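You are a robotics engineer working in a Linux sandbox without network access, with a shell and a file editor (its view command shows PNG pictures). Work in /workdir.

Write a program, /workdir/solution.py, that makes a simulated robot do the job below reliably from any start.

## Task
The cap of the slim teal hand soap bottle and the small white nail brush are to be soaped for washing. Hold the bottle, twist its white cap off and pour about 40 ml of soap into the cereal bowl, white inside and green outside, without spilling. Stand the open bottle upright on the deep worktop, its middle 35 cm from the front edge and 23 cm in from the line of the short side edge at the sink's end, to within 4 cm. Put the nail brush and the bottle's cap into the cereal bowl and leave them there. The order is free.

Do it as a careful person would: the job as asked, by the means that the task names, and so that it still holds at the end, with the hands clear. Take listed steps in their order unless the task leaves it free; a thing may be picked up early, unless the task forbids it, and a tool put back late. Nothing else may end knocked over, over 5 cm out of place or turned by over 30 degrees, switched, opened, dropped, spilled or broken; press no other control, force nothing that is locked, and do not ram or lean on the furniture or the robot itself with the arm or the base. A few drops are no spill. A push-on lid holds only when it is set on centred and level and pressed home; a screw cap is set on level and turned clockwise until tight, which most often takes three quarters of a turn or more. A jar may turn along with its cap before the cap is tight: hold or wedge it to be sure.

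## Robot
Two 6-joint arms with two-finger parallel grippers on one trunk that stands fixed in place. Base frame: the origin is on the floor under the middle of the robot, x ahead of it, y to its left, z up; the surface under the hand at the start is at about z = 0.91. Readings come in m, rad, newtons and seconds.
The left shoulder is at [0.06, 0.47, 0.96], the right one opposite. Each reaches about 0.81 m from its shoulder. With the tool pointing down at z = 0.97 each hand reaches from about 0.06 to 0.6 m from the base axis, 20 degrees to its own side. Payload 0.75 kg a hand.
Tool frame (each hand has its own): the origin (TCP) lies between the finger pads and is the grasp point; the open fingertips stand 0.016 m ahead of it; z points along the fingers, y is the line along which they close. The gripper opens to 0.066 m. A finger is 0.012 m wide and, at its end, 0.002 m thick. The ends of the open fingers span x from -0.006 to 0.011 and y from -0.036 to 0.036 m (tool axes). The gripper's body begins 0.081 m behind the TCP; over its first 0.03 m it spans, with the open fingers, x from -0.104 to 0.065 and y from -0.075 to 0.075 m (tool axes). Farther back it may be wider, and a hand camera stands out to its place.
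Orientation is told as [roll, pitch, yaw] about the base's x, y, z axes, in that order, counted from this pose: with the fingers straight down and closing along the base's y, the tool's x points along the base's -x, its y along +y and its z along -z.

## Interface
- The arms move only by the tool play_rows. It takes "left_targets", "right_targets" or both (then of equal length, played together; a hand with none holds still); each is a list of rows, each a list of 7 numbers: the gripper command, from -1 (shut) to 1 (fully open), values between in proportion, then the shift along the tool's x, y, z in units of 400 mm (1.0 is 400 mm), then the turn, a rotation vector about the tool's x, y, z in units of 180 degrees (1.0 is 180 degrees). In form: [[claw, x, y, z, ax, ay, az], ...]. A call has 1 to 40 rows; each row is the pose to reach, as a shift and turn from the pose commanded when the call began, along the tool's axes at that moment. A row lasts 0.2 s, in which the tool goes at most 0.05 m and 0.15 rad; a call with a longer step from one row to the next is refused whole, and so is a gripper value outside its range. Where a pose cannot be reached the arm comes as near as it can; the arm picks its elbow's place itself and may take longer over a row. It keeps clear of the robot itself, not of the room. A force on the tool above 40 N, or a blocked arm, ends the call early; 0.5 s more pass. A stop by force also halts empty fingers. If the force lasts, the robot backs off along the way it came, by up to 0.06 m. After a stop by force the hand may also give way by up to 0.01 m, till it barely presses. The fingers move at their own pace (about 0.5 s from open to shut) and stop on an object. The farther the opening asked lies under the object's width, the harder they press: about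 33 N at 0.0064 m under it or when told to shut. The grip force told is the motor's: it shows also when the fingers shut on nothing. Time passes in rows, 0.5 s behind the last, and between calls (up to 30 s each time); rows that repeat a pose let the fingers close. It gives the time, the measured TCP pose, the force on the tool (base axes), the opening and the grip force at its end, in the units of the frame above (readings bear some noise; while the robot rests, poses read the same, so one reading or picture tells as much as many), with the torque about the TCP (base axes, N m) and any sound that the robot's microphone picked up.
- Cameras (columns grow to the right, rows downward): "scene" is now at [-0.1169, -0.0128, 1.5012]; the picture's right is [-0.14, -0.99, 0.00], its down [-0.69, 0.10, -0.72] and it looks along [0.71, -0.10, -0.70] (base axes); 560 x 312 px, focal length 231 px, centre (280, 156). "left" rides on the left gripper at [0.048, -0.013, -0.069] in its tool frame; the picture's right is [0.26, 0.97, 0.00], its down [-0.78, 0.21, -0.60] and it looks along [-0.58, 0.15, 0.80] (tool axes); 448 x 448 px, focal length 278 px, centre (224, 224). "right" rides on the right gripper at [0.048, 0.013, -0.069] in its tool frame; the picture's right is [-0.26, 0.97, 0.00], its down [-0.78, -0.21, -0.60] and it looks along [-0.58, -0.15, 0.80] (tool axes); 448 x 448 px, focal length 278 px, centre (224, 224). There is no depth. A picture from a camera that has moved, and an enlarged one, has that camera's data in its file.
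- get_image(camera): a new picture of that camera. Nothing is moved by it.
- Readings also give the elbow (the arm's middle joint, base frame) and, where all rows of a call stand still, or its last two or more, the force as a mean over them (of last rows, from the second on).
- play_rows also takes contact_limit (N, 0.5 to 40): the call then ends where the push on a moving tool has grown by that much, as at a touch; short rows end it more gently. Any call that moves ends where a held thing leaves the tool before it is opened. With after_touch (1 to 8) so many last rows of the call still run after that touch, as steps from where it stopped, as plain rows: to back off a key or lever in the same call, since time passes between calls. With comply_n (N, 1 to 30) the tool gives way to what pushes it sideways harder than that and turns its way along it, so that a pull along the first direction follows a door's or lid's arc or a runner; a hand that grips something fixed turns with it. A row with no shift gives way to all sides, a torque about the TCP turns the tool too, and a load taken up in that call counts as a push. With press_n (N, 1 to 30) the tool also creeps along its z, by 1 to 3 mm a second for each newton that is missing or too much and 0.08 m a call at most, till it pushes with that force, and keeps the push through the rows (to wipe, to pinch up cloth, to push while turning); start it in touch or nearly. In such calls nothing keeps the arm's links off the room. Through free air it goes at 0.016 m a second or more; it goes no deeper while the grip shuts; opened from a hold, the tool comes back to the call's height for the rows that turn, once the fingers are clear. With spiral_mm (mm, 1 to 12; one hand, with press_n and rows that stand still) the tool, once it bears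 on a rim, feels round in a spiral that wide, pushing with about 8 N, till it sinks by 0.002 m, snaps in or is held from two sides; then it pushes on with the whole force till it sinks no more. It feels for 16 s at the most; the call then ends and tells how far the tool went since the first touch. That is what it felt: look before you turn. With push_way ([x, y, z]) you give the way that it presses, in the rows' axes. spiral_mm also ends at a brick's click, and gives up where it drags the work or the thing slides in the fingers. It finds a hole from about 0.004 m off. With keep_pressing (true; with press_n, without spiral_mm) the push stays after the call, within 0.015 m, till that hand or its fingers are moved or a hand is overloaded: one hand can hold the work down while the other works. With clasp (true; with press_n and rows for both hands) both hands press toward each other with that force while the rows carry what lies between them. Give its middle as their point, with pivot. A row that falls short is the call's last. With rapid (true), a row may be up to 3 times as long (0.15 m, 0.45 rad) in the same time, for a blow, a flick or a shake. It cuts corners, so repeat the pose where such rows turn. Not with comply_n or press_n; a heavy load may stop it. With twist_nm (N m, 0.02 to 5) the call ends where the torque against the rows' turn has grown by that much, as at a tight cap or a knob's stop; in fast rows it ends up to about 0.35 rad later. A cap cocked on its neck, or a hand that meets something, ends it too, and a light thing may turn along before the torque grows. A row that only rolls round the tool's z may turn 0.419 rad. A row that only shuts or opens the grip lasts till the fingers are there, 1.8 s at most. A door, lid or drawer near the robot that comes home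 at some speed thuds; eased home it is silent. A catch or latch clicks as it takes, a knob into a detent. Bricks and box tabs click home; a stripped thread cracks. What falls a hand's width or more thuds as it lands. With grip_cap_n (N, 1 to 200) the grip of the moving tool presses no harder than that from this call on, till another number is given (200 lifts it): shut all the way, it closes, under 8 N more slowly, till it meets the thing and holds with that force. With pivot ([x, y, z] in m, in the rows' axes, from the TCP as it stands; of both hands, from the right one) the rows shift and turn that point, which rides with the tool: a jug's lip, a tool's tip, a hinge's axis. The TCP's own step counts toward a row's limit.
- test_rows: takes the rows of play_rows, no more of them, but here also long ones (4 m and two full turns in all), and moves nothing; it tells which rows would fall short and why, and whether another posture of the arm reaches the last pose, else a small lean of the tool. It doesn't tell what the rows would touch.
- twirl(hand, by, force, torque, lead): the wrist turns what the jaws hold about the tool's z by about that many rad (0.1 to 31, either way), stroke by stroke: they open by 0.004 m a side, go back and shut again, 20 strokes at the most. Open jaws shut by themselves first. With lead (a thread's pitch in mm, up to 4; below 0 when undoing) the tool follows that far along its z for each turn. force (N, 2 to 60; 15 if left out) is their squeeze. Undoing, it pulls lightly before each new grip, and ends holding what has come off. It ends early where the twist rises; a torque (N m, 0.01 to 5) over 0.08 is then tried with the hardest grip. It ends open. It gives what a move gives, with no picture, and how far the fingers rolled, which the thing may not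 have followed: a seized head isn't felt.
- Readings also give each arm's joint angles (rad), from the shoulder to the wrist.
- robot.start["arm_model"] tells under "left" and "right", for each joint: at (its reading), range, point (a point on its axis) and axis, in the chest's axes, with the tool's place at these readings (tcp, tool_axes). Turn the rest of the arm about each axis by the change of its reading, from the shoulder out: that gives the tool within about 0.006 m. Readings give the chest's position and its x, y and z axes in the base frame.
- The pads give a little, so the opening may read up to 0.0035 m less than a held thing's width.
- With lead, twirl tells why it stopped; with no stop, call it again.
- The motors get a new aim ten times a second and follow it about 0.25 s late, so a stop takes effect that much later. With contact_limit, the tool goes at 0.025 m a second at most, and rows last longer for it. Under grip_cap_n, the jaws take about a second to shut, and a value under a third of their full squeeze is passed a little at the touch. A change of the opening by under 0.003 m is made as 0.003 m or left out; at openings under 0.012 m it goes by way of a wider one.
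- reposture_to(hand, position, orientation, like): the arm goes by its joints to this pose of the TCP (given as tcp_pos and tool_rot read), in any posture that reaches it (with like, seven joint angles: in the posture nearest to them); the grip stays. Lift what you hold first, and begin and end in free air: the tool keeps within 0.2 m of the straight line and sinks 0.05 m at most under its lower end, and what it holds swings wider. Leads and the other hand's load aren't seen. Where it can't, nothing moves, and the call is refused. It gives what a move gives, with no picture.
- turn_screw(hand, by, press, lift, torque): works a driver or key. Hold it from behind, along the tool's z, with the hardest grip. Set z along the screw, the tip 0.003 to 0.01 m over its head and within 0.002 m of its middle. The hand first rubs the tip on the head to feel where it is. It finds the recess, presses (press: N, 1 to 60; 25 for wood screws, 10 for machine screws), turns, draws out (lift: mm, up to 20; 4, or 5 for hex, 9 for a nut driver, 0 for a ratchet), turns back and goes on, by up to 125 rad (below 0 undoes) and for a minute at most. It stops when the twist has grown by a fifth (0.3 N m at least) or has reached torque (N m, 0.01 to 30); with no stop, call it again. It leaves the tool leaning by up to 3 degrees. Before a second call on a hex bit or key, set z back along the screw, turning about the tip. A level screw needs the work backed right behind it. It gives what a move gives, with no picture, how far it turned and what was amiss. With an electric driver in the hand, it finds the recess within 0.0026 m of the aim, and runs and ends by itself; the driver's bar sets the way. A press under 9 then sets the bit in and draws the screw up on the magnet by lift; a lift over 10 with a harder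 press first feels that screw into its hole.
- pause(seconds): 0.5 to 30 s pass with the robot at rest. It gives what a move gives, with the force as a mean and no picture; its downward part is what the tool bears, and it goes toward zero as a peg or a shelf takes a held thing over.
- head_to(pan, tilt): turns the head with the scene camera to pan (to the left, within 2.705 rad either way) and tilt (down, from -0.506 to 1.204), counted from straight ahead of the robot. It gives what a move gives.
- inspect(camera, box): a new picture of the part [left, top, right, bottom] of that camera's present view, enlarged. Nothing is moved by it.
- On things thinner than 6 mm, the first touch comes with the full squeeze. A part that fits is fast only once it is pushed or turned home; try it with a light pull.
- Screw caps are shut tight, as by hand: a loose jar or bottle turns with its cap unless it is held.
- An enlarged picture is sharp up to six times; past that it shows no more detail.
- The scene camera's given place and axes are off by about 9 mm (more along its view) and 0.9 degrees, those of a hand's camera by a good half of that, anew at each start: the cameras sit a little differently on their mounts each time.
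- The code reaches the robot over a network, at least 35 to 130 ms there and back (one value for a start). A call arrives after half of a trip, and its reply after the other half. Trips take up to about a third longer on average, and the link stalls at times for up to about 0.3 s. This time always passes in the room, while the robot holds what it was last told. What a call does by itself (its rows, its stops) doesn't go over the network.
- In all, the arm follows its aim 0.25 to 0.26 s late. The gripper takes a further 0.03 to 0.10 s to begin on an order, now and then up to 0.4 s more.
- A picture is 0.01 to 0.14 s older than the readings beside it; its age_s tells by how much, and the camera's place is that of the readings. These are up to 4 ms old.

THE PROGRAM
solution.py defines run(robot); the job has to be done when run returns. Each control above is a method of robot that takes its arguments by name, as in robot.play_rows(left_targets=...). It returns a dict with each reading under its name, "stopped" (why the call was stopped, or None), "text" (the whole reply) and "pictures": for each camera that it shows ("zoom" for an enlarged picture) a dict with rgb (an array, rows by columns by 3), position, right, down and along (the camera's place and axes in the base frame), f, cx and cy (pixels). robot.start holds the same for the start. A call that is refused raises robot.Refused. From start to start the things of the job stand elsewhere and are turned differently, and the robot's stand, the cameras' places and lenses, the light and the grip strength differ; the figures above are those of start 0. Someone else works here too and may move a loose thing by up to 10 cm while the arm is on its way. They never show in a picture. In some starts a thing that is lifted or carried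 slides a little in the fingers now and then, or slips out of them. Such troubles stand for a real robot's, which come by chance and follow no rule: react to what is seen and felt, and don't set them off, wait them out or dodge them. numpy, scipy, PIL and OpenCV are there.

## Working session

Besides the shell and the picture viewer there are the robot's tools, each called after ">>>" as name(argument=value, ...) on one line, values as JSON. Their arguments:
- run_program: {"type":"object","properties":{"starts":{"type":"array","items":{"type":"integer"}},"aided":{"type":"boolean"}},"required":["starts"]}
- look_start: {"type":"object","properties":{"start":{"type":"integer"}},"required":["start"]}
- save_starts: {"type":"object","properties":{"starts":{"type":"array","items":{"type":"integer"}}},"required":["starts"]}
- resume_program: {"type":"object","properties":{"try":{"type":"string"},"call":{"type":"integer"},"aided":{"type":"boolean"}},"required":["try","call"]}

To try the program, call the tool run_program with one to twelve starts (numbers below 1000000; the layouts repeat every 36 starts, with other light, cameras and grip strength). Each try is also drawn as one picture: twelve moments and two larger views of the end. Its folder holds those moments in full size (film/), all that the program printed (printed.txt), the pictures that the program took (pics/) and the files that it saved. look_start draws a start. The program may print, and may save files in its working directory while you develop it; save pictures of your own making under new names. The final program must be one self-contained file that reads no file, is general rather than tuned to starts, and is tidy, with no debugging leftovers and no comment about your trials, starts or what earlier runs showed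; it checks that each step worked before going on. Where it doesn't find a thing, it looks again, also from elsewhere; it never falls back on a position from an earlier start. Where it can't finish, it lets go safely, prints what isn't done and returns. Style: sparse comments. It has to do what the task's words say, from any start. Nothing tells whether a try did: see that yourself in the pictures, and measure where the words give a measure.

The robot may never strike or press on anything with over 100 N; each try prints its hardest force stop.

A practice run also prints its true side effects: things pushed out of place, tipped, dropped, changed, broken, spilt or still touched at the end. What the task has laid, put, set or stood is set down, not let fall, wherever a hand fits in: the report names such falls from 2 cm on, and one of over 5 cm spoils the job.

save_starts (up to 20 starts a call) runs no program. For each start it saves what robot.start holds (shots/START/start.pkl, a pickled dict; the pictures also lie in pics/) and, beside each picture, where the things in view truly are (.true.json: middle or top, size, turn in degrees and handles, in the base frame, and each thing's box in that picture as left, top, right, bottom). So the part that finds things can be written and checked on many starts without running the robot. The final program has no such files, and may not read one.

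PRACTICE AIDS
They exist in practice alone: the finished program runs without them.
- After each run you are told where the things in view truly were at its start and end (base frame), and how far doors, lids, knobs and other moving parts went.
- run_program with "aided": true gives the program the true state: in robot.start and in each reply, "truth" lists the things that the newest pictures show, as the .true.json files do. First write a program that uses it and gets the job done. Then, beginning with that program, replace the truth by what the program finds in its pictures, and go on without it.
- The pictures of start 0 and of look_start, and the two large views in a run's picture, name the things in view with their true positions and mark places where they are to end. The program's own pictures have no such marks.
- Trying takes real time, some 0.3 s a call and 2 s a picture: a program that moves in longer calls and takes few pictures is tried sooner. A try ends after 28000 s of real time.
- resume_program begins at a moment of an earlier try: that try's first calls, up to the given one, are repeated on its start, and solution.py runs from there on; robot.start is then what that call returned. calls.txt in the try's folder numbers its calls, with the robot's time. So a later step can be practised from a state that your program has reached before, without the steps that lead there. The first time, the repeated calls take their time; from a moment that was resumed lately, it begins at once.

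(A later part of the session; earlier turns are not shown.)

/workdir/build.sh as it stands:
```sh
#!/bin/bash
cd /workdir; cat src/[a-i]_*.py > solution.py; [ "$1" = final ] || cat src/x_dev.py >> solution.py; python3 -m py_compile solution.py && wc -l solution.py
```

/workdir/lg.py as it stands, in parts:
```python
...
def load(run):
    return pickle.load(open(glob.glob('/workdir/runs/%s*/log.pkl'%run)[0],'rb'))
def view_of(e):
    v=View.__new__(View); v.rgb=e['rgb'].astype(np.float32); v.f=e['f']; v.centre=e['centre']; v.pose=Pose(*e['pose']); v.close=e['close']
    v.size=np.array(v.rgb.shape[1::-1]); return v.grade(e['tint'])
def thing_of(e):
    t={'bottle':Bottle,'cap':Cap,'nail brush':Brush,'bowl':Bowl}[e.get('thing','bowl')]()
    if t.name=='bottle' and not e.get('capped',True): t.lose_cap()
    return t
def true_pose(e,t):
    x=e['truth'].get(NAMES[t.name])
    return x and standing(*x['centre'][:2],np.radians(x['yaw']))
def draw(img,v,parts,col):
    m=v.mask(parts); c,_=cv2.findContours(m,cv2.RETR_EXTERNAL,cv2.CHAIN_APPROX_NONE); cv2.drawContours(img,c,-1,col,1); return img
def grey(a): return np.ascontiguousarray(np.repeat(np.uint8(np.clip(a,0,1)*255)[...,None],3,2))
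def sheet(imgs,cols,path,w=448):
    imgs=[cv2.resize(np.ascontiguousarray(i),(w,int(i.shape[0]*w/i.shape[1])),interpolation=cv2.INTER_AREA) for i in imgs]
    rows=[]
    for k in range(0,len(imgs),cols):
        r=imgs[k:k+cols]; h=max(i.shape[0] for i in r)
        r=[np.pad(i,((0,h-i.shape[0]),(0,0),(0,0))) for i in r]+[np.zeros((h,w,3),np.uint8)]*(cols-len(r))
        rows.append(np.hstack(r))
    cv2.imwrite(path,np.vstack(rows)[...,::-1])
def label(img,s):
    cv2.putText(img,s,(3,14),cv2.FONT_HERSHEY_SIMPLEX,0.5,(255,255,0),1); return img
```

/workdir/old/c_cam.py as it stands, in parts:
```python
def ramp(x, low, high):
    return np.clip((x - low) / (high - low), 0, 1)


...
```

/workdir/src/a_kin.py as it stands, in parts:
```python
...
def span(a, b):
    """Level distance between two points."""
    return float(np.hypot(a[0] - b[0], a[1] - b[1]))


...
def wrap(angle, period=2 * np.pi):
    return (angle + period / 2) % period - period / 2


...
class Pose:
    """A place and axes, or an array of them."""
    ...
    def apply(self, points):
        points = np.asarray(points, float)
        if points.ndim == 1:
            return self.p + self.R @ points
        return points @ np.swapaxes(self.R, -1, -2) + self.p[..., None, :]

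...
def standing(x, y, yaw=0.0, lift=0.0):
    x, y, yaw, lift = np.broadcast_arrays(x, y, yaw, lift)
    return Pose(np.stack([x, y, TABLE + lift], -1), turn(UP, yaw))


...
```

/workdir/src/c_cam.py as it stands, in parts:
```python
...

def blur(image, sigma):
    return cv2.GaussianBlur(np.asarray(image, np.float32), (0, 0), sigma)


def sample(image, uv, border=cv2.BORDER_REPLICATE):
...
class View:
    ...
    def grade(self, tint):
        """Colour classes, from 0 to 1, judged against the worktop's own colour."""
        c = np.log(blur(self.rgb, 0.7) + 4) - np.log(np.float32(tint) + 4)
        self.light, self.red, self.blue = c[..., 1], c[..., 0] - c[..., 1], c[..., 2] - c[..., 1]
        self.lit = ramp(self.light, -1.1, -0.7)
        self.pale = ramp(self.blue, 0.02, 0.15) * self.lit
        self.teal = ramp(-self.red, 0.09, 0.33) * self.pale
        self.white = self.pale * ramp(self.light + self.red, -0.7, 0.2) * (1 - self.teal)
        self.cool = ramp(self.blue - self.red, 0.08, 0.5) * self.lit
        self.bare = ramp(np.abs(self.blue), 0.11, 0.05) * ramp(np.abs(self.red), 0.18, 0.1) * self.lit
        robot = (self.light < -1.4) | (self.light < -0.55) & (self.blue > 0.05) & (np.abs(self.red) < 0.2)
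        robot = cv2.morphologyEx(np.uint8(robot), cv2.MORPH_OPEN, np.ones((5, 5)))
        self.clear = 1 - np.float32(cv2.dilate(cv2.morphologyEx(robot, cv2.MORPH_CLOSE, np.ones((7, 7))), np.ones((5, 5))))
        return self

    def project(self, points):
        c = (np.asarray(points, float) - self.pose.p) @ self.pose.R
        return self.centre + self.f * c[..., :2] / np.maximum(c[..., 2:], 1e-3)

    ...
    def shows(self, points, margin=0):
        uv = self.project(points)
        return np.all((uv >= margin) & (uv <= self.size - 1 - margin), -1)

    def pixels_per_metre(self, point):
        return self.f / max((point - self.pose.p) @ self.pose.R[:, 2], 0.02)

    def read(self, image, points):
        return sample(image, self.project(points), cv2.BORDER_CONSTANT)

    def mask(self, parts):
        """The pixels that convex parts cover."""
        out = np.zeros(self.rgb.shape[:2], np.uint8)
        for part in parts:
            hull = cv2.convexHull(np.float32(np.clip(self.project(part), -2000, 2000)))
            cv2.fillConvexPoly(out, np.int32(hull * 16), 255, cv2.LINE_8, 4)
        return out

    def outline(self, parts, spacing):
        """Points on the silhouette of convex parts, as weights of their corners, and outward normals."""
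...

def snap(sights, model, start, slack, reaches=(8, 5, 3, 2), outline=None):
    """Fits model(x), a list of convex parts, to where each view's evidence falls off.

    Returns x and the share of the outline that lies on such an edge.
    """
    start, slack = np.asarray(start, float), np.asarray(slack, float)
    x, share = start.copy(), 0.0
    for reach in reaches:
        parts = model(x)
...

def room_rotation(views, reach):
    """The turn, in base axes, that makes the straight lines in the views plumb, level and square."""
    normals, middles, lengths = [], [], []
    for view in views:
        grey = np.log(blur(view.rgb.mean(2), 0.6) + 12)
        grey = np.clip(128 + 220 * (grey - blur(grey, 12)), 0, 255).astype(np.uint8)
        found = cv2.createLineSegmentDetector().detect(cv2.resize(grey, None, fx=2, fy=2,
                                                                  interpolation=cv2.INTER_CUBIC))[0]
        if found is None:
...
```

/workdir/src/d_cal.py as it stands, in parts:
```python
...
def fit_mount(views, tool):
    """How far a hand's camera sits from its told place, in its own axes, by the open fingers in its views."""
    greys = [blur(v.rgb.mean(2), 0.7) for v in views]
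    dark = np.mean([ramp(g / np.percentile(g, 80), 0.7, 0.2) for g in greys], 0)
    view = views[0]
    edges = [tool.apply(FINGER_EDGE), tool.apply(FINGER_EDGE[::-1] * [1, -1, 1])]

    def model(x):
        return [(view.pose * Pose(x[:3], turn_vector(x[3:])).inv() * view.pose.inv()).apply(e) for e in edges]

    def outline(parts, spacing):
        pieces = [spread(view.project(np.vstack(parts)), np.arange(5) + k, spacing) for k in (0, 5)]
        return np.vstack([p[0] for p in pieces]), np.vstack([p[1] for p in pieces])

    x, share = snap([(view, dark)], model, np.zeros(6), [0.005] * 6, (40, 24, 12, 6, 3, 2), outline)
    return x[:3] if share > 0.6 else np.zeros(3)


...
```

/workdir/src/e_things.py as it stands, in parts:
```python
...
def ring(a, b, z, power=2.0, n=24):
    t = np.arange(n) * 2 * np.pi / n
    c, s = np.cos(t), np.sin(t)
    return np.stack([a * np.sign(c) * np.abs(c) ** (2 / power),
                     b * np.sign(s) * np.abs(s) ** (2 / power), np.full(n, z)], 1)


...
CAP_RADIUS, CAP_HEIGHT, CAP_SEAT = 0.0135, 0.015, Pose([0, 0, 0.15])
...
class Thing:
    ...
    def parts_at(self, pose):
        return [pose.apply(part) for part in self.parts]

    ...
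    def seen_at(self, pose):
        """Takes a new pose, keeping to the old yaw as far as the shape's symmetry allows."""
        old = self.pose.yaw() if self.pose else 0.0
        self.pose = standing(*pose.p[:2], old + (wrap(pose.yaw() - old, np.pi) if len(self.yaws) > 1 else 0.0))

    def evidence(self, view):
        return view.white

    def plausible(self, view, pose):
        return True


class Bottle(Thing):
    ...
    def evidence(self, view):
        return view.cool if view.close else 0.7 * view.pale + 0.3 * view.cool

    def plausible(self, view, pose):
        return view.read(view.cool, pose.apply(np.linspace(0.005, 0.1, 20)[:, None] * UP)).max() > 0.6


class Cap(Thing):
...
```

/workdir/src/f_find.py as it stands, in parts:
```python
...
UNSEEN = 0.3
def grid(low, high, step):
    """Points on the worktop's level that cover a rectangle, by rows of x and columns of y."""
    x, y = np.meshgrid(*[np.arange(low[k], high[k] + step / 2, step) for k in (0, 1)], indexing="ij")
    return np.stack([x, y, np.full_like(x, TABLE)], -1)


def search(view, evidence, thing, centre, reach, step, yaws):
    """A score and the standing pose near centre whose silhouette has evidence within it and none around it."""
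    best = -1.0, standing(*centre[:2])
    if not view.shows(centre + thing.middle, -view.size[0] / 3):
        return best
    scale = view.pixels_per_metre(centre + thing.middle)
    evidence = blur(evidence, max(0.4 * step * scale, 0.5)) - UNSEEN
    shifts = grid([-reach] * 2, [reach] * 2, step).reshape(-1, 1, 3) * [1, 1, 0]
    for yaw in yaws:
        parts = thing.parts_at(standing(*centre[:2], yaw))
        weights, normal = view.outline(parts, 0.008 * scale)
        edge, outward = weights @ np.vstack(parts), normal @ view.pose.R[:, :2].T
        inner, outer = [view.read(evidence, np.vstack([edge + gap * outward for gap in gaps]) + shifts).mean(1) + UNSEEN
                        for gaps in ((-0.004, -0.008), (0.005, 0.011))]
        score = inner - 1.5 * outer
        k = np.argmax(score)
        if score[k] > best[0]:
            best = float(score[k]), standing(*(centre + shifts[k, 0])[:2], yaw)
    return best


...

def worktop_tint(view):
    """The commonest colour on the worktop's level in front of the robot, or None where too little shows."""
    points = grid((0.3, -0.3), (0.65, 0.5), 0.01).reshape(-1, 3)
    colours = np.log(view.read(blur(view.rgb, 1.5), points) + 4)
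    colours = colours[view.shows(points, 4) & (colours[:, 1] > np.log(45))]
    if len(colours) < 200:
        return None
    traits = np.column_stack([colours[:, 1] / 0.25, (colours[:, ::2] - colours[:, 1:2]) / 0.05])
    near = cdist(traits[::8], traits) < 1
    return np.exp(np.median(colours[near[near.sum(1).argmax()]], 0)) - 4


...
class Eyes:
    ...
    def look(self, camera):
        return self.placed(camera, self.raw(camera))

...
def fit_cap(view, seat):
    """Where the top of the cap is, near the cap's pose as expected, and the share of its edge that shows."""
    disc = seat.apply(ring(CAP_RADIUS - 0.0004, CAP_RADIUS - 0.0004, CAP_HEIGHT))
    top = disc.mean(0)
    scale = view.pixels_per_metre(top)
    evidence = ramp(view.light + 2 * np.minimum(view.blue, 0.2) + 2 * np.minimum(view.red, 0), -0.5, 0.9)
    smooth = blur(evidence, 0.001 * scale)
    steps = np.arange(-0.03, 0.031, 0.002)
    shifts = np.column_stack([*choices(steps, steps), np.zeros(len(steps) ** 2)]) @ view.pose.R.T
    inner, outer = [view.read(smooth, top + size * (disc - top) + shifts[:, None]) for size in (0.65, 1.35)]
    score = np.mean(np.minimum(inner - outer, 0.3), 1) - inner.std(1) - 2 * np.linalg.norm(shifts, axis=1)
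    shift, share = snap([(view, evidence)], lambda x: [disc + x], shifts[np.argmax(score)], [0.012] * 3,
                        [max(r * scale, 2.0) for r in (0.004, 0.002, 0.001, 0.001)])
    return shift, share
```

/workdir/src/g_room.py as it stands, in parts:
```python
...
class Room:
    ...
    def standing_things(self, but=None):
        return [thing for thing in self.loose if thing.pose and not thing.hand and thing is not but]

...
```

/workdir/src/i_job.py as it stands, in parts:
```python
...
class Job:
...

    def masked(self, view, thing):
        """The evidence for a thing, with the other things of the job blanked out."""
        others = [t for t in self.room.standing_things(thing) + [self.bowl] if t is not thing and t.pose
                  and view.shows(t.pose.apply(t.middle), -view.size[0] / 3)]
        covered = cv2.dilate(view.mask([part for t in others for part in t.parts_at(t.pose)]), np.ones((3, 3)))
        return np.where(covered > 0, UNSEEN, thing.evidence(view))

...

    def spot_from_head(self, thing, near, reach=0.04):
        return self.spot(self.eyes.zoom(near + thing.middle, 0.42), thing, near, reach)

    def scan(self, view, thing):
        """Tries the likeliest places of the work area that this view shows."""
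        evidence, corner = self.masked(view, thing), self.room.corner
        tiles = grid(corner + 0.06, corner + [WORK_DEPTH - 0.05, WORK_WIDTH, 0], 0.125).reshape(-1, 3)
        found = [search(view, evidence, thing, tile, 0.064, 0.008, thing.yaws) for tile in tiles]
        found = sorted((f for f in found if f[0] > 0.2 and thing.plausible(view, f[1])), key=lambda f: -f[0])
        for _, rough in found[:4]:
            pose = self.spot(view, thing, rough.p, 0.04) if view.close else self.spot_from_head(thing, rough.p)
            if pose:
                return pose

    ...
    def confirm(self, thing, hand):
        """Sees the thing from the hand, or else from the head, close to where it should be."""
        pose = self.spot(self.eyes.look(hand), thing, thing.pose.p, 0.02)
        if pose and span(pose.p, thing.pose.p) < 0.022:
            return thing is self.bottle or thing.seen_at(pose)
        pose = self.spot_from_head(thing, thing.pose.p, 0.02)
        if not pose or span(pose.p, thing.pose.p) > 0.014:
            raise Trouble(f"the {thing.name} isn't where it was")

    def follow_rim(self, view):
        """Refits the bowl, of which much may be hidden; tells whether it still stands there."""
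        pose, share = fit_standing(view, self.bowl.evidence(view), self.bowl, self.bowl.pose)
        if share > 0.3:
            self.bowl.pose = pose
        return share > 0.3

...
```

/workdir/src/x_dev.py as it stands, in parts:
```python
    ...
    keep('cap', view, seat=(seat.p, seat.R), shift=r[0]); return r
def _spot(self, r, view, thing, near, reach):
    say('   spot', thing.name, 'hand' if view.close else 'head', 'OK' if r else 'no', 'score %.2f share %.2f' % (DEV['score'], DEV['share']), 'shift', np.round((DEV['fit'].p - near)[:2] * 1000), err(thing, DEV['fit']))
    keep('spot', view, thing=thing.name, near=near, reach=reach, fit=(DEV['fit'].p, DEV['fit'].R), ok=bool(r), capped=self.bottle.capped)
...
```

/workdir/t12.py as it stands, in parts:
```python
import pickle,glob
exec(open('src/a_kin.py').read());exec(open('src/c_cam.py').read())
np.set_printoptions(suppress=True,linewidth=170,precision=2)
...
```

View /workdir/v/a.png

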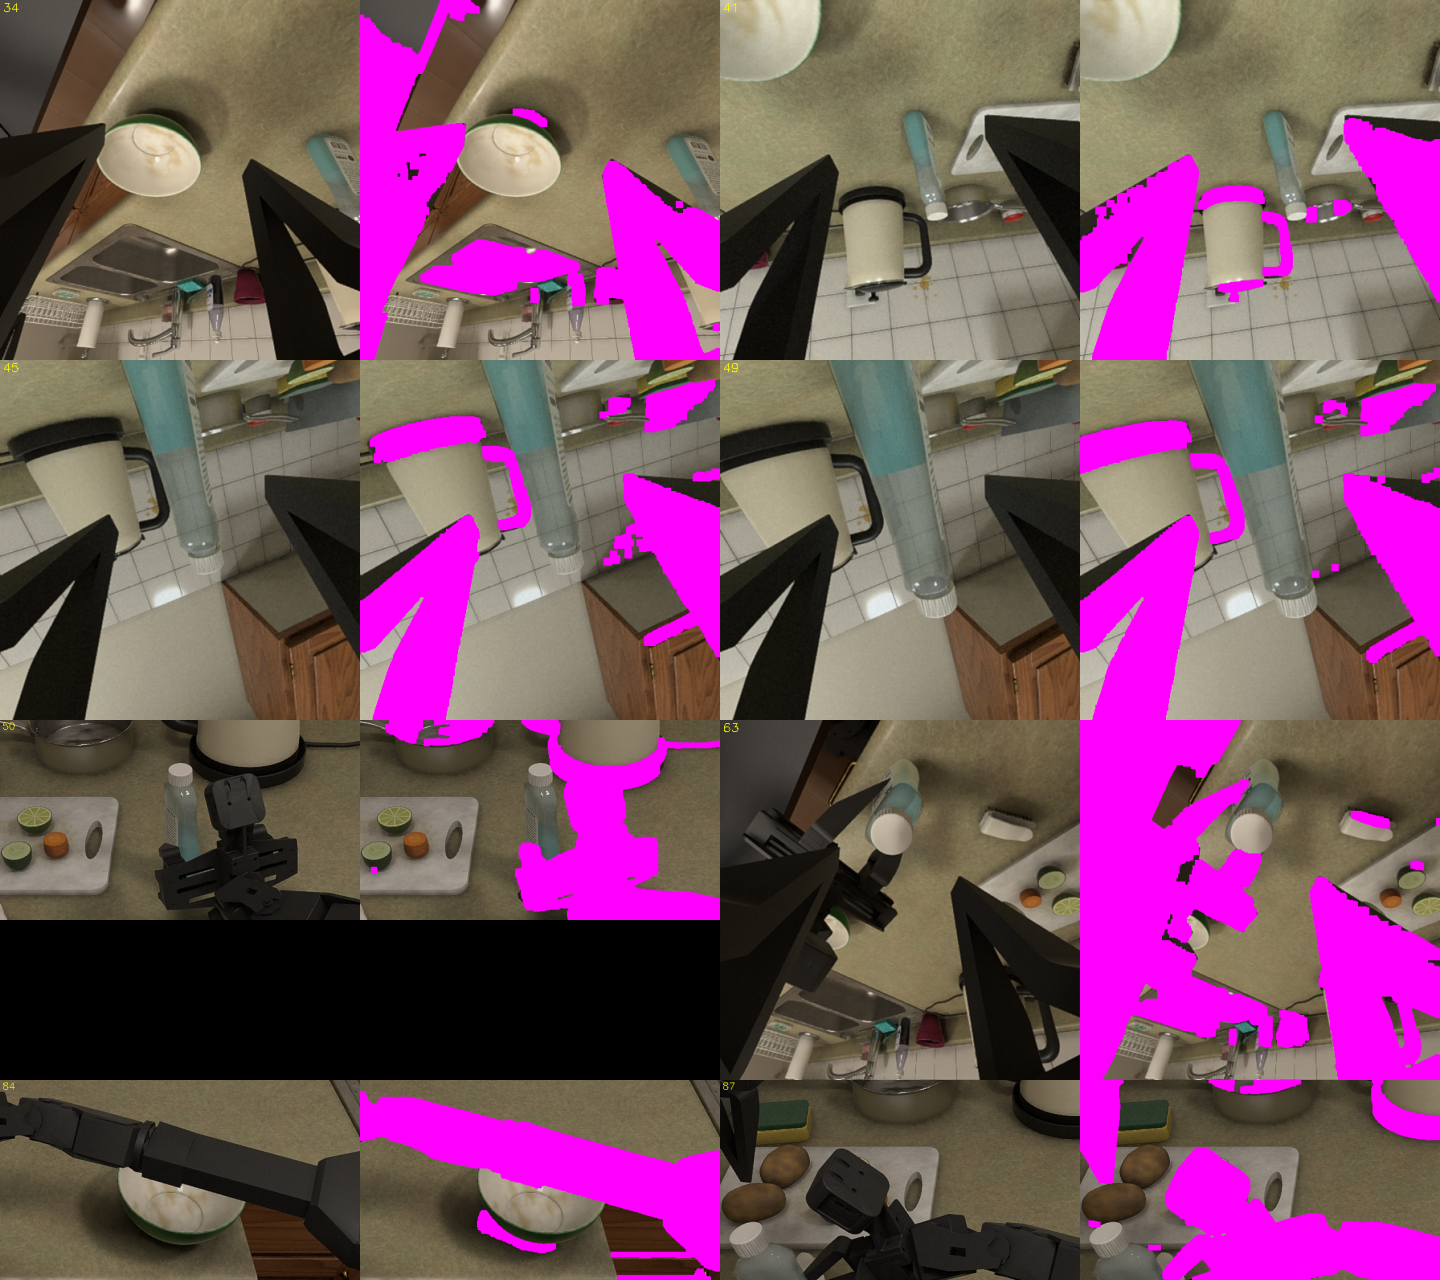

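```bash
cd /workdir && python3 - <<'E'
p='src/c_cam.py'; s=open(p).read()
old=s[s.index("        robot = (self.light < -1.4)"):s.index("    def project(self")]
new='''        dark = (self.light < -1.15) | (self.light < -0.55) & (self.blue > 0.05) & (np.abs(self.red) < 0.2)
        blobs = ndimage.label(cv2.morphologyEx(np.uint8(dark), cv2.MORPH_OPEN, np.ones((5, 5))))[0]
        robot = np.isin(blobs, np.concatenate([blobs[0], blobs[-1], blobs[:, 0], blobs[:, -1]])) & (blobs > 0)
        self.clear = 1 - cv2.erode(cv2.dilate(np.float32(robot), np.ones((11, 11))), np.ones((7, 7)))
        self.hues = np.dstack([self.light / 0.6, self.red / 0.4, self.blue / 0.25])
        return self

'''
s=s.replace(old,new)
old=s[s.index("def snap("):s.index("def room_rotation(")]
new='''def snap(view, evidence, model, start, slack, reaches, clear=None, outline=None):
    """Fits model(x), a list of convex parts, to where the evidence falls off or, if it has channels, changes.

    Returns x and the share of the outline, as far as it is in the clear, that lies on such an edge.
    """
    start, slack = np.asarray(start, float), np.asarray(slack, float)
    x, share = start.copy(), 0.0
    for reach in reaches:
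        parts = model(x)
        weights, normal = (outline or view.outline)(parts, 3.0)
        uv = weights @ view.project(np.vstack(parts))
        seen = np.all((uv > 2) & (uv < view.size - 3), 1)
        if clear is not None:
            seen &= np.minimum(sample(clear, uv + 2 * normal), sample(clear, uv - 2 * normal)) > 0.5
        if seen.sum() < 6:
            return x, 0.0
        weights, normal, uv = weights[seen], normal[seen], uv[seen]
        t = np.arange(-reach - 1.5, reach + 1.6, 0.5)
        profile = sample(evidence, uv[:, None] + t[:, None] * normal[:, None])
        fall, t = profile[:, :-6] - profile[:, 6:], t[3:-3]
        if fall.ndim == 3:
            fall = 0.6 * np.tanh(np.linalg.norm(fall, axis=2) / 0.6)
        best = np.argmax(fall * (1 - 0.4 * (t / reach) ** 2), 1)
        peak = np.maximum(fall[np.arange(len(best)), best], 0)
        near = np.maximum(fall - 0.6 * peak[:, None], 0) * (np.abs(t - t[best][:, None]) <= 2) + 1e-9
        b, strength = (near * t).sum(1) / near.sum(1), ramp(peak, 0.08, 0.35)
        A = np.stack([((weights @ view.project(np.vstack(model(x + d))) - uv) * normal).sum(1) * 100
                      for d in np.diag(slack * 0.01)], 1)
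        step = np.zeros(len(x))
        for width in (reach, reach / 2, reach / 3, reach / 3):
            w = 0.3 * strength / (1 + ((b - A @ step) / max(width, 0.8)) ** 2) ** 2
            step = np.linalg.solve(A.T @ (A * w[:, None]) + np.eye(len(x)), A.T @ (w * b) - (x - start) / slack)
        x = x + step * slack
        share = float(np.sum(strength * (np.abs(b - A @ step) < 1.5)) / max(seen.sum(), ENOUGH_SEEN * len(seen)))
    return x, share


'''
s=s.replace(old,new)
s=s.replace("def blur(image","ENOUGH_SEEN = 0.55\n\n\ndef blur(image")
s=s.replace("snap([(view, dark)], model, np.zeros(6), [0.005] * 6, (40, 24, 12, 6, 3, 2), outline)","snap(view, dark, model, np.zeros(6), [0.005] * 6, (40, 24, 12, 6, 3, 2), outline=outline)")
open(p,'w').write(s)

p='src/f_find.py'; s=open(p).read()
old=s[s.index("def search("):s.index("def worktop_tint(")]
new='''def search(view, clear, thing, centre, reach, step, yaws):
    """A score and the standing pose near centre whose silhouette has evidence within it and none around it."""
    best = -1.0, standing(*centre[:2])
    if not view.shows(centre + thing.middle, -view.size[0] / 3):
        return best
    scale = view.pixels_per_metre(centre + thing.middle)
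    layers = blur(np.dstack([(thing.evidence(view) - UNSEEN) * clear, clear]), max(0.4 * step * scale, 0.5))
    shifts = grid([-reach] * 2, [reach] * 2, step).reshape(-1, 1, 3) * [1, 1, 0]
    for yaw in yaws:
        parts = thing.parts_at(standing(*centre[:2], yaw))
        weights, normal = view.outline(parts, 0.008 * scale)
        edge, outward = weights @ np.vstack(parts), normal @ view.pose.R[:, :2].T
        means = [view.read(layers, np.vstack([edge + gap * outward for gap in gaps]) + shifts).mean(1)
                 for gaps in ((-0.004, -0.008), (0.005, 0.011))]
        inner, outer = [UNSEEN + mean[:, 0] / np.maximum(mean[:, 1], ENOUGH_SEEN) for mean in means]
        score = (inner - 1.5 * outer) * (0.85 + 0.15 * means[0][:, 1])
        k = np.argmax(score)
        if score[k] > best[0]:
            best = float(score[k]), standing(*(centre + shifts[k, 0])[:2], yaw)
    return best


def fit_standing(view, evidence, thing, pose):
    """The standing pose whose outline lies best on the edges in the view, and the share of it that does."""
    scale = view.pixels_per_metre(pose.p + thing.middle)
    reaches = [max(r * scale, 2.0) for r in (0.006, 0.004, 0.002, 0.0015)]
    turns, slack = ((0.0, -0.25, 0.25), 0.2) if len(thing.yaws) > 1 else ((0.0,), 1e-4)
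    fits = [snap(view, evidence, lambda x: thing.parts_at(standing(*x)), [*pose.p[:2], pose.yaw() + t, 0.0],
                 [0.01, 0.01, slack, 0.002], reaches, view.clear) for t in turns]
    x, share = max(fits, key=lambda fit: fit[1])
    return standing(*x[:3]), share


'''
s=s.replace(old,new)
s=s.replace("snap([(view, evidence)], lambda x: [disc + x]","snap(view, evidence, lambda x: [disc + x]")
open(p,'w').write(s)

p='src/i_job.py'; s=open(p).read()
old=s[s.index("    def masked(self"):s.index("    def spot_from_head(self")]
new='''    def clear_for(self, view, thing):
        """The pixels that neither the robot nor the other things of the job take up."""
        others = [t for t in self.room.standing_things(thing) + [self.bowl] if t is not thing and t.pose
                  and view.shows(t.pose.apply(t.middle), -view.size[0] / 3)]
        covered = cv2.dilate(view.mask([part for t in others for part in t.parts_at(t.pose)]), np.ones((3, 3)))
        return view.clear * (covered == 0)

    def spot(self, view, thing, near, reach):
        """The thing's pose in this view, within reach of a place, or None."""
        score, pose = search(view, self.clear_for(view, thing), thing, near, reach, 0.004, thing.yaws)
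        pose, share = fit_standing(view, thing.evidence(view), thing, pose)
        return pose if score * share > 0.3 and thing.plausible(view, pose) else None

'''
s=s.replace(old,new)
s=s.replace("evidence, corner = self.masked(view, thing), self.room.corner","clear, corner = self.clear_for(view, thing), self.room.corner").replace("search(view, evidence, thing, tile","search(view, clear, thing, tile")
open(p,'w').write(s)
E
cat > t21.py <<'E'
from lg import *
for run in sys.argv[1:]:
  for e in load(run):
    if e['kind']!='spot' or e['n']>60: continue
    v=view_of(e); t=thing_of(e); T=true_pose(e,t)
    sc,p=search(v,v.clear,t,e['near'],e['reach'],0.004,t.yaws)
    f=lambda p:'%s %4.0f'%(np.round((p.p-T.p)[:2]*1000),np.degrees(wrap(p.yaw()-T.yaw(),np.pi)))
    a,sa=fit_standing(v,t.evidence(v),t,p)
    b,sb=fit_standing(v,v.hues,t,standing(*e['near'][:2],T.yaw()+.05))
    print(e['n'],t.name,'hand' if v.close else 'head','score %.2f'%sc,f(p),'| ev %.2f'%sa,f(a),'| hues %.2f'%sb,f(b))
E
python3 t21.py 016
```

```text
8 bowl head score 0.91 [ 1. -4.]   -6 | ev 1.00 [ 3. -5.]   -6 | hues 1.00 [-1. -4.]    3
10 bottle head score 0.80 [ 0. -6.]    0 | ev 0.99 [ 0. -7.]    0 | hues 0.98 [ 0. -7.]    0
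12 nail brush head score 0.72 [  3. -10.]    4 | ev 0.84 [ 5. -8.]    0 | hues 0.90 [ 4. -8.]    0
34 bowl hand score 0.80 [-6. -6.]   -6 | ev 1.00 [-6. -2.]   -6 | hues 1.00 [-7.  0.]    3
37 bowl hand score 0.82 [-2.  2.]   -6 | ev 1.00 [0. 1.]   -6 | hues 1.00 [-2. -1.]    3
38 bowl head score 0.91 [-2. -1.]   -6 | ev 0.99 [-1. -1.]   -6 | hues 1.00 [-5. -0.]    3
39 bottle head score 0.82 [-5. -3.]    0 | ev 0.99 [-5. -3.]    0 | hues 0.98 [-4. -3.]    0
41 bottle hand score 0.61 [-5. -3.]  -15 | ev 0.77 [-2.  1.]   -3 | hues 1.00 [-2.  2.]    1
45 bottle hand score 0.43 [6. 1.]  -15 | ev 0.53 [9. 1.]   -9 | hues 0.80 [3. 3.]    4
46 bottle head score 0.78 [-6. -3.]    0 | ev 0.98 [-6. -3.]    0 | hues 0.99 [-6. -3.]   -0
49 bottle hand score 0.37 [18.  5.]    0 | ev 0.48 [23.  5.]    3 | hues 0.65 [0. 3.]    3
50 bottle head score 0.64 [-6. -3.]    0 | ev 0.80 [-7. -3.]    0 | hues 0.80 [-6. -3.]    0
52 bowl head score 0.58 [-1. -1.]   -6 | ev 0.79 [-2. -1.]   -6 | hues 0.80 [-4. -1.]    3
54 bowl head score 0.57 [ 0. -0.]   -6 | ev 0.79 [-2. -1.]   -6 | hues 0.80 [-4. -1.]    3
57 bowl head score 0.91 [-4. -0.]   -6 | ev 1.00 [-2. -1.]   -6 | hues 1.00 [-6. -0.]    3
58 bottle head score 0.81 [-6. -3.]    0 | ev 0.99 [-5. -3.]    0 | hues 0.99 [-4. -3.]    0
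60 bottle hand score 0.62 [-5. -3.]  -15 | ev 0.78 [-2.  1.]   -2 | hues 0.99 [-2.  1.]    1
```

```bash
cd /workdir && python3 - <<'E'
p='src/f_find.py'; s=open(p).read()
old=s[s.index("def fit_standing("):s.index("def worktop_tint(")]
new='''def fit_standing(view, thing, *guesses):
    """The standing pose whose outline lies best on the edges in the view, and the share of it that does."""
    scale = view.pixels_per_metre(guesses[0].p + thing.middle)
    reaches = [max(r * scale, 2.0) for r in (0.006, 0.004, 0.002, 0.0015)]
    turns, slack = ((0.0, -0.25, 0.25), 0.2) if len(thing.yaws) > 1 else ((0.0,), 1e-4)
    edges = thing.edges(view)
    fits = [snap(view, edges, lambda x: thing.parts_at(standing(*x)), [*pose.p[:2], pose.yaw() + t, 0.0],
                 [0.01, 0.01, slack, 0.002], reaches, view.clear) for pose in guesses for t in turns]
    x, share = max(fits, key=lambda fit: fit[1])
    return standing(*x[:3]), share


'''
s=s.replace(old,new); open(p,'w').write(s)
p='src/e_things.py'; s=open(p).read()
s=s.replace('''        return view.white

''','''        return view.white

    def edges(self, view):
        return self.evidence(view)

''')
s=s.replace('''0.3 * view.cool

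''','''0.3 * view.cool

    def edges(self, view):
        return view.hues if view.close else self.evidence(view)

''')
open(p,'w').write(s)
p='src/i_job.py'; s=open(p).read()
s=s.replace('''    def spot(self, view, thing, near, reach):''','''    def spot(self, view, thing, near, reach, least=0.3):''')
s=s.replace('''        pose, share = fit_standing(view, thing.evidence(view), thing, pose)
        return pose if score * share > 0.3 and''','''        known = [thing.pose] if view.close and thing.pose and span(thing.pose.p, near) < reach else []
        pose, share = fit_standing(view, thing, pose, *known)
        return pose if score * share > least and''')
s=s.replace("fit_standing(view, self.bowl.evidence(view), self.bowl, self.bowl.pose)","fit_standing(view, self.bowl, self.bowl.pose)")
s=s.replace('''        pose = self.spot(self.eyes.look(hand), thing, thing.pose.p, 0.02)
        if pose and span(pose.p, thing.pose.p) < 0.022:
            return thing is self.bottle or thing.seen_at(pose)
''','''        pose = self.spot(self.eyes.look(hand), thing, thing.pose.p, 0.02, 0.18)
        if pose and span(pose.p, thing.pose.p) < 0.022:
            return thing.seen_at(pose)
''')
open(p,'w').write(s)
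p='src/x_dev.py'; s=open(p).read()
s=s.replace("def _spot(self, r, view, thing, near, reach):","def _spot(self, r, view, thing, near, reach, least=0):")
open(p,'w').write(s)
E
./build.sh
```

```text
1798 solution.py
```

>>> run_program(starts=[0], aided=true)

```text
start 0: the program ran to its end; ended at 21 s after 21 calls; force stops 0; side effects: none; picture: runs/017_start0/film.png
truly, at the start (base frame, m): hand soap bottle middle [0.559, 0.026, 0.991], turned -150.0 degrees; cereal bowl middle [0.348, -0.146, 0.944], turned -174.0 degrees; deep worktop top [0.64, 0.42, 0.91], turned -90.0 degrees; nail brush middle [0.459, 0.239, 0.929], turned -154.0 degrees; lid middle [0.559, 0.026, 1.068], turned -150.0 degrees; scrubbing brush middle [0.37, 0.443, 0.952], turned -90.0 degrees; mug middle [0.37, 0.582, 0.957], turned -90.0 degrees; mug middle [0.37, 0.732, 0.957], turned -90.0 degrees; potato middle [0.585, 0.335, 0.939], turned -70.0 degrees; side plate middle [0.613, 0.59, 0.92], turned -90.0 degrees; spoon middle [0.605, 0.447, 0.919], turned -10.0 degrees; cucumber end middle [0.575, 0.235, 0.933], turned -90.0 degrees; potato middle [0.66, 0.315, 0.939], turned -20.0 degrees
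truly, at the end (base frame, m): hand soap bottle middle [0.559, 0.026, 0.991], turned -150.0 degrees; cereal bowl middle [0.348, -0.146, 0.944], turned -174.0 degrees; deep worktop top [0.64, 0.42, 0.91], turned -90.0 degrees; nail brush middle [0.459, 0.239, 0.929], turned -154.0 degrees; lid middle [0.559, 0.026, 1.068], turned -150.0 degrees; scrubbing brush middle [0.37, 0.443, 0.952], turned -90.0 degrees; mug middle [0.37, 0.582, 0.957], turned -90.0 degrees; potato middle [0.585, 0.335, 0.939], turned -70.0 degrees; spoon middle [0.605, 0.447, 0.919], turned -10.0 degrees; side plate middle [0.613, 0.59, 0.92], turned -90.0 degrees; potato middle [0.66, 0.315, 0.939], turned -20.0 degrees; mug middle [0.37, 0.732, 0.957], turned -90.0 degrees; cucumber end middle [0.575, 0.235, 0.933], turned -90.0 degrees; plastic board middle [0.63, 0.26, 0.915], turned -90.0 degrees; squeezed lime half middle [0.65, 0.225, 0.932], turned -90.0 degrees; carrot top middle [0.6, 0.19, 0.933], turned -90.0 degrees
[  2   1.6] > prepare
[  8   6.2]    spot bowl head OK score 0.91 share 1.00 shift [ 1. -1.] err [ 4. -5.] yaw 0
[ 10   6.2]    spot bottle head OK score 0.81 share 0.99 shift [-1. -1.] err [ 1. -7.] yaw 1
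[ 12   6.2]    spot nail brush head OK score 0.72 share 0.85 shift [-4. -2.] err [ 5. -8.] yaw 0
Traceback (most recent call last):
  File "solution.py", line 1793, in run
    job.run()
    ~~~~~~~^^
  File "solution.py", line 1698, in run
    step()
    ~~~~^^
  File "solution.py", line 1754, in g
    r = f(self, *a, **k)
  File "solution.py", line 1394, in prepare
    self.calibrate(hand)
    ~~~~~~~~~~~~~~^^^^^^
  File "solution.py", line 1754, in g
    r = f(self, *a, **k)
  File "solution.py", line 1375, in calibrate
    self.eyes.mount[hand] = Pose(fit_mount([view for _, view in shots], tool), turned)
                                 ~~~~~~~~~^^^^^^^^^^^^^^^^^^^^^^^^^^^^^^^^^^^
  File "solution.py", line 555, in fit_mount
    x, share = snap([(view, dark)], model, np.zeros(6), [0.005] * 6, (40, 24, 12, 6, 3, 2), outline)
               ~~~~^^^^^^^^^^^^^^^^^^^^^^^^^^^^^^^^^^^^^^^^^^^^^^^^^^^^^^^^^^^^^^^^^^^^^^^^^^^^^^^^^
  File "solution.py", line 463, in snap
    for reach in reaches:
                 ^^^^^^^
TypeError: 'function' object is not iterable
```

```bash
cd /workdir; tail -n +12 runs/017_start0/printed.txt | cut -c1-170 | head -110
```

```text
  File "solution.py", line 1754, in g
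    r = f(self, *a, **k)
  File "solution.py", line 1394, in prepare
    self.calibrate(hand)
    ~~~~~~~~~~~~~~^^^^^^
  File "solution.py", line 1754, in g
    r = f(self, *a, **k)
  File "solution.py", line 1375, in calibrate
    self.eyes.mount[hand] = Pose(fit_mount([view for _, view in shots], tool), turned)
                                 ~~~~~~~~~^^^^^^^^^^^^^^^^^^^^^^^^^^^^^^^^^^^
  File "solution.py", line 555, in fit_mount
    x, share = snap([(view, dark)], model, np.zeros(6), [0.005] * 6, (40, 24, 12, 6, 3, 2), outline)
               ~~~~^^^^^^^^^^^^^^^^^^^^^^^^^^^^^^^^^^^^^^^^^^^^^^^^^^^^^^^^^^^^^^^^^^^^^^^^^^^^^^^^^
  File "solution.py", line 463, in snap
    for reach in reaches:
                 ^^^^^^^
TypeError: 'function' object is not iterable
```

```bash
cd /workdir && sed -i 's/snap(\[(view, dark)\], model, np.zeros(6), \[0.005\] \* 6, (40, 24, 12, 6, 3, 2), outline)/snap(view, dark, model, np.zeros(6), [0.005] * 6, (40, 24, 12, 6, 3, 2), outline=outline)/' src/d_cal.py && grep -n "snap(\|fit_standing(\|search(" src/*.py | cut -c1-160; ./build.sh; python3 -m pyflakes solution.py 2>&1 | head
```

```text
src/c_cam.py:21:def simplex_search(cost, start, steps, calls=400):
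src/c_cam.py:117:def snap(view, evidence, model, start, slack, reaches, clear=None, outline=None):
src/c_cam.py:190:            w = simplex_search(lambda x: cost(x, slack), w, [reach / 10] * 3)
src/d_cal.py:21:    x, share = snap(view, dark, model, np.zeros(6), [0.005] * 6, (40, 24, 12, 6, 3, 2), outline=outline)
src/f_find.py:16:def search(view, clear, thing, centre, reach, step, yaws):
src/f_find.py:38:def fit_standing(view, thing, *guesses):
src/f_find.py:44:    fits = [snap(view, edges, lambda x: thing.parts_at(standing(*x)), [*pose.p[:2], pose.yaw() + t, 0.0],
src/f_find.py:161:    shift, share = snap(view, evidence, lambda x: [disc + x], shifts[np.argmax(score)], [0.012] * 3,
src/i_job.py:48:        score, pose = search(view, self.clear_for(view, thing), thing, near, reach, 0.004, thing.yaws)
src/i_job.py:50:        pose, share = fit_standing(view, thing, pose, *known)
src/i_job.py:60:        found = [search(view, clear, thing, tile, 0.064, 0.008, thing.yaws) for tile in tiles]
src/i_job.py:113:        pose, share = fit_standing(view, self.bowl, self.bowl.pose)
src/x_dev.py:51:def search(*a):
src/x_dev.py:52:    r = _search(*a); DEV['score'] = r[0]; return r
src/x_dev.py:53:def fit_standing(*a):
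1798 solution.py
python3.13: No module named pyflakes
```

>>> run_program(starts=[0], aided=true)

```text
start 0: the program ran to its end; ended at 155 s after 109 calls; force stops 0; side effects: hand soap is still touched; picture: runs/018_start0/film.png
truly, at the start (base frame, m): hand soap bottle middle [0.559, 0.026, 0.991], turned -150.0 degrees; cereal bowl middle [0.348, -0.146, 0.944], turned -174.0 degrees; deep worktop top [0.64, 0.42, 0.91], turned -90.0 degrees; nail brush middle [0.459, 0.239, 0.929], turned -154.0 degrees; lid middle [0.559, 0.026, 1.068], turned -150.0 degrees; scrubbing brush middle [0.37, 0.443, 0.952], turned -90.0 degrees; mug middle [0.37, 0.582, 0.957], turned -90.0 degrees; mug middle [0.37, 0.732, 0.957], turned -90.0 degrees; potato middle [0.585, 0.335, 0.939], turned -70.0 degrees; side plate middle [0.613, 0.59, 0.92], turned -90.0 degrees; spoon middle [0.605, 0.447, 0.919], turned -10.0 degrees; cucumber end middle [0.575, 0.235, 0.933], turned -90.0 degrees; potato middle [0.66, 0.315, 0.939], turned -20.0 degrees
truly, at the end (base frame, m): hand soap bottle middle [0.473, -0.471, 1.229], turned -180.0 degrees; cereal bowl middle [0.348, -0.146, 0.944], turned -174.0 degrees; deep worktop top [0.64, 0.42, 0.91], turned -90.0 degrees; nail brush middle [0.459, 0.239, 0.929], turned -154.0 degrees; lid middle [0.469, -0.471, 1.305], turned -180.0 degrees; scrubbing brush middle [0.37, 0.443, 0.952], turned -90.0 degrees; mug middle [0.37, 0.582, 0.957], turned -90.0 degrees; mug middle [0.37, 0.732, 0.957], turned -90.0 degrees; potato middle [0.585, 0.335, 0.939], turned -70.0 degrees; side plate middle [0.613, 0.59, 0.92], turned -90.0 degrees; spoon middle [0.605, 0.447, 0.919], turned -10.0 degrees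; cucumber end middle [0.575, 0.235, 0.933], turned -90.0 degrees; potato middle [0.66, 0.315, 0.939], turned -20.0 degrees
truly, parts that move: cutlery drawer slides from 0 (shut) to 420 (open) mm: 0 at the start, 0 to 0 on the way, 0 at the end
-8.  4.] err [-5. -1.] yaw 0
[ 37  52.0]    spot bowl hand OK score 0.81 share 1.00 shift [-3.  5.] err [-0.  0.] yaw 0
[ 37  52.0]    head shift [-4.1  3.2 -3.5] corner [ 0.252 -0.23   0.91 ] err [-2. -1.] yaw 0
[ 37  52.0] > uncap
[ 38  52.0]    spot bowl head OK score 0.91 share 0.99 shift [ 1. -0.] err [-1. -1.] yaw 0
[ 39  52.0]    spot bottle head OK score 0.81 share 0.99 shift [-0.  0.] err [-5. -3.] yaw 0
[ 39  52.0] > pick bottle right 
[ 41  56.8]    spot bottle hand OK score 0.62 share 0.99 shift [2. 4.] err [-3.  1.] yaw 1
[ 45  62.0]    spot bottle hand OK score 0.40 share 0.83 shift [31.  4.] err [28.  5.] yaw -53
[ 46  62.0]    spot bottle head OK score 0.79 share 0.98 shift [-4. -4.] err [-7. -3.] yaw 0
[ 49  64.8]    spot bottle hand OK score 0.41 share 0.74 shift [6. 2.] err [3. 2.] yaw 4
[ 52  69.0]    shut right 0.0272 lag [-1.  1.  2.] [ 1.  1. -1.]
[ 60  84.3]    held bottle off (tool axes) [ 1. -3. -7.] tilt true/own 11 11 w 0.0266
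[ 60  84.3]    cap shift [ 7.2 -6.8  2.5] share 0.99 err [-0. -5.  0.]
[ 63  87.2]    cap shift [ 8.  15.3 20.8] share 0.24 err [ 8. 11. 20.]
Trouble in unscrewing the cap: the cap can't be seen on the bottle
[ 64  88.6] > uncap
[ 70  98.7]    cap shift [11.  -5.4  1.6] share 0.98 err [-0. -5. -0.]
[ 73 101.5]    cap shift [ 7.7 15.1 20.3] share 0.25 err [ 7. 10. 20.]
Trouble in unscrewing the cap: the cap can't be seen on the bottle
[ 74 103.0] > uncap
[ 82 114.4]    cap shift [ 7.8 -6.2 -2.8] share 0.99 err [-1. -5.  1.]
[ 85 117.4]    cap shift [ 6.9 14.7 19.9] share 0.23 err [ 6. 10. 22.]
Trouble in unscrewing the cap: the cap can't be seen on the bottle
[ 86 118.8] > uncap
[ 93 129.6]    cap shift [ 9.4 -5.5  0.8] share 0.98 err [-1. -5. -0.]
[ 96 132.3]    cap shift [ 9.4 17.3 14.4] share 0.24 err [ 9. 13. 14.]
Trouble in unscrewing the cap: the cap can't be seen on the bottle
[ 97 133.7] > uncap
[102 142.6]    cap shift [10.6 -6.1  2.5] share 0.98 err [-1. -5. -0.]
[104 144.4]    cap shift [ 7.5 15.6 21.2] share 0.23 err [ 7. 11. 21.]
Trouble in unscrewing the cap: the cap can't be seen on the bottle
Not done: unscrewing the cap
Not done: pouring the soap
Not done: standing the bottle in its place
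Not done: putting the cap in the bowl
Not done: putting the nail brush in the bowl
[109 154.6] END poured 0.0 goal [0.602 0.    0.91 ] {'hand soap bottle': ([0.473, -0.471, 1.229], 3), 'cereal bowl': ([0.348, -0.146, 0.944], 0), 'nail brush': ([0.459, 0.239, 0.929], 0), 'lid': ([0.469, -0.471, 1.305], 3)}
```

```bash
cd /workdir; tail -n +12 runs/018_start0/printed.txt | cut -c1-170 | head -100
```

```text
[ 39  52.0]    spot bottle head OK score 0.81 share 0.99 shift [-0.  0.] err [-5. -3.] yaw 0
[ 39  52.0] > pick bottle right 
[ 41  56.8]    spot bottle hand OK score 0.62 share 0.99 shift [2. 4.] err [-3.  1.] yaw 1
[ 45  62.0]    spot bottle hand OK score 0.40 share 0.83 shift [31.  4.] err [28.  5.] yaw -53
[ 46  62.0]    spot bottle head OK score 0.79 share 0.98 shift [-4. -4.] err [-7. -3.] yaw 0
[ 49  64.8]    spot bottle hand OK score 0.41 share 0.74 shift [6. 2.] err [3. 2.] yaw 4
[ 52  69.0]    shut right 0.0272 lag [-1.  1.  2.] [ 1.  1. -1.]
[ 60  84.3]    held bottle off (tool axes) [ 1. -3. -7.] tilt true/own 11 11 w 0.0266
[ 60  84.3]    cap shift [ 7.2 -6.8  2.5] share 0.99 err [-0. -5.  0.]
[ 63  87.2]    cap shift [ 8.  15.3 20.8] share 0.24 err [ 8. 11. 20.]
Trouble in unscrewing the cap: the cap can't be seen on the bottle
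[ 64  88.6] > uncap
[ 70  98.7]    cap shift [11.  -5.4  1.6] share 0.98 err [-0. -5. -0.]
[ 73 101.5]    cap shift [ 7.7 15.1 20.3] share 0.25 err [ 7. 10. 20.]
Trouble in unscrewing the cap: the cap can't be seen on the bottle
[ 74 103.0] > uncap
[ 82 114.4]    cap shift [ 7.8 -6.2 -2.8] share 0.99 err [-1. -5.  1.]
[ 85 117.4]    cap shift [ 6.9 14.7 19.9] share 0.23 err [ 6. 10. 22.]
Trouble in unscrewing the cap: the cap can't be seen on the bottle
[ 86 118.8] > uncap
[ 93 129.6]    cap shift [ 9.4 -5.5  0.8] share 0.98 err [-1. -5. -0.]
[ 96 132.3]    cap shift [ 9.4 17.3 14.4] share 0.24 err [ 9. 13. 14.]
Trouble in unscrewing the cap: the cap can't be seen on the bottle
[ 97 133.7] > uncap
[102 142.6]    cap shift [10.6 -6.1  2.5] share 0.98 err [-1. -5. -0.]
[104 144.4]    cap shift [ 7.5 15.6 21.2] share 0.23 err [ 7. 11. 21.]
Trouble in unscrewing the cap: the cap can't be seen on the bottle
Not done: unscrewing the cap
Not done: pouring the soap
Not done: standing the bottle in its place
Not done: putting the cap in the bowl
Not done: putting the nail brush in the bowl
[109 154.6] END poured 0.0 goal [0.602 0.    0.91 ] {'hand soap bottle': ([0.473, -0.471, 1.229], 3), 'cereal bowl': ([0.348, -0.146, 0.944], 0), 'nail brush': ([0.459, 0
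```

```bash
cd /workdir && cat > t22.py <<'E'
from lg import *
out=[]
for run in sys.argv[1:]:
  for e in load(run):
    if e['kind']=='cap' and len(out)<12:
        v=view_of(e); seat=Pose(*e['seat']); disc=seat.apply(ring(CAP_RADIUS,CAP_RADIUS,CAP_HEIGHT))
        ev=ramp(v.light + 2 * np.minimum(v.blue, 0.2) + 2 * np.minimum(v.red, 0), -0.5, 0.9)
        a=draw(draw(e['rgb'].copy(),v,[disc],(0,255,0)),v,[disc+e['shift']],(255,0,0))
        out+=[label(a,str(e['n'])),grey(ev),grey(v.pale)]
sheet(out[:6],3,'v/a.png',448)
E
python3 t22.py 018
```

```text
(no output)
```

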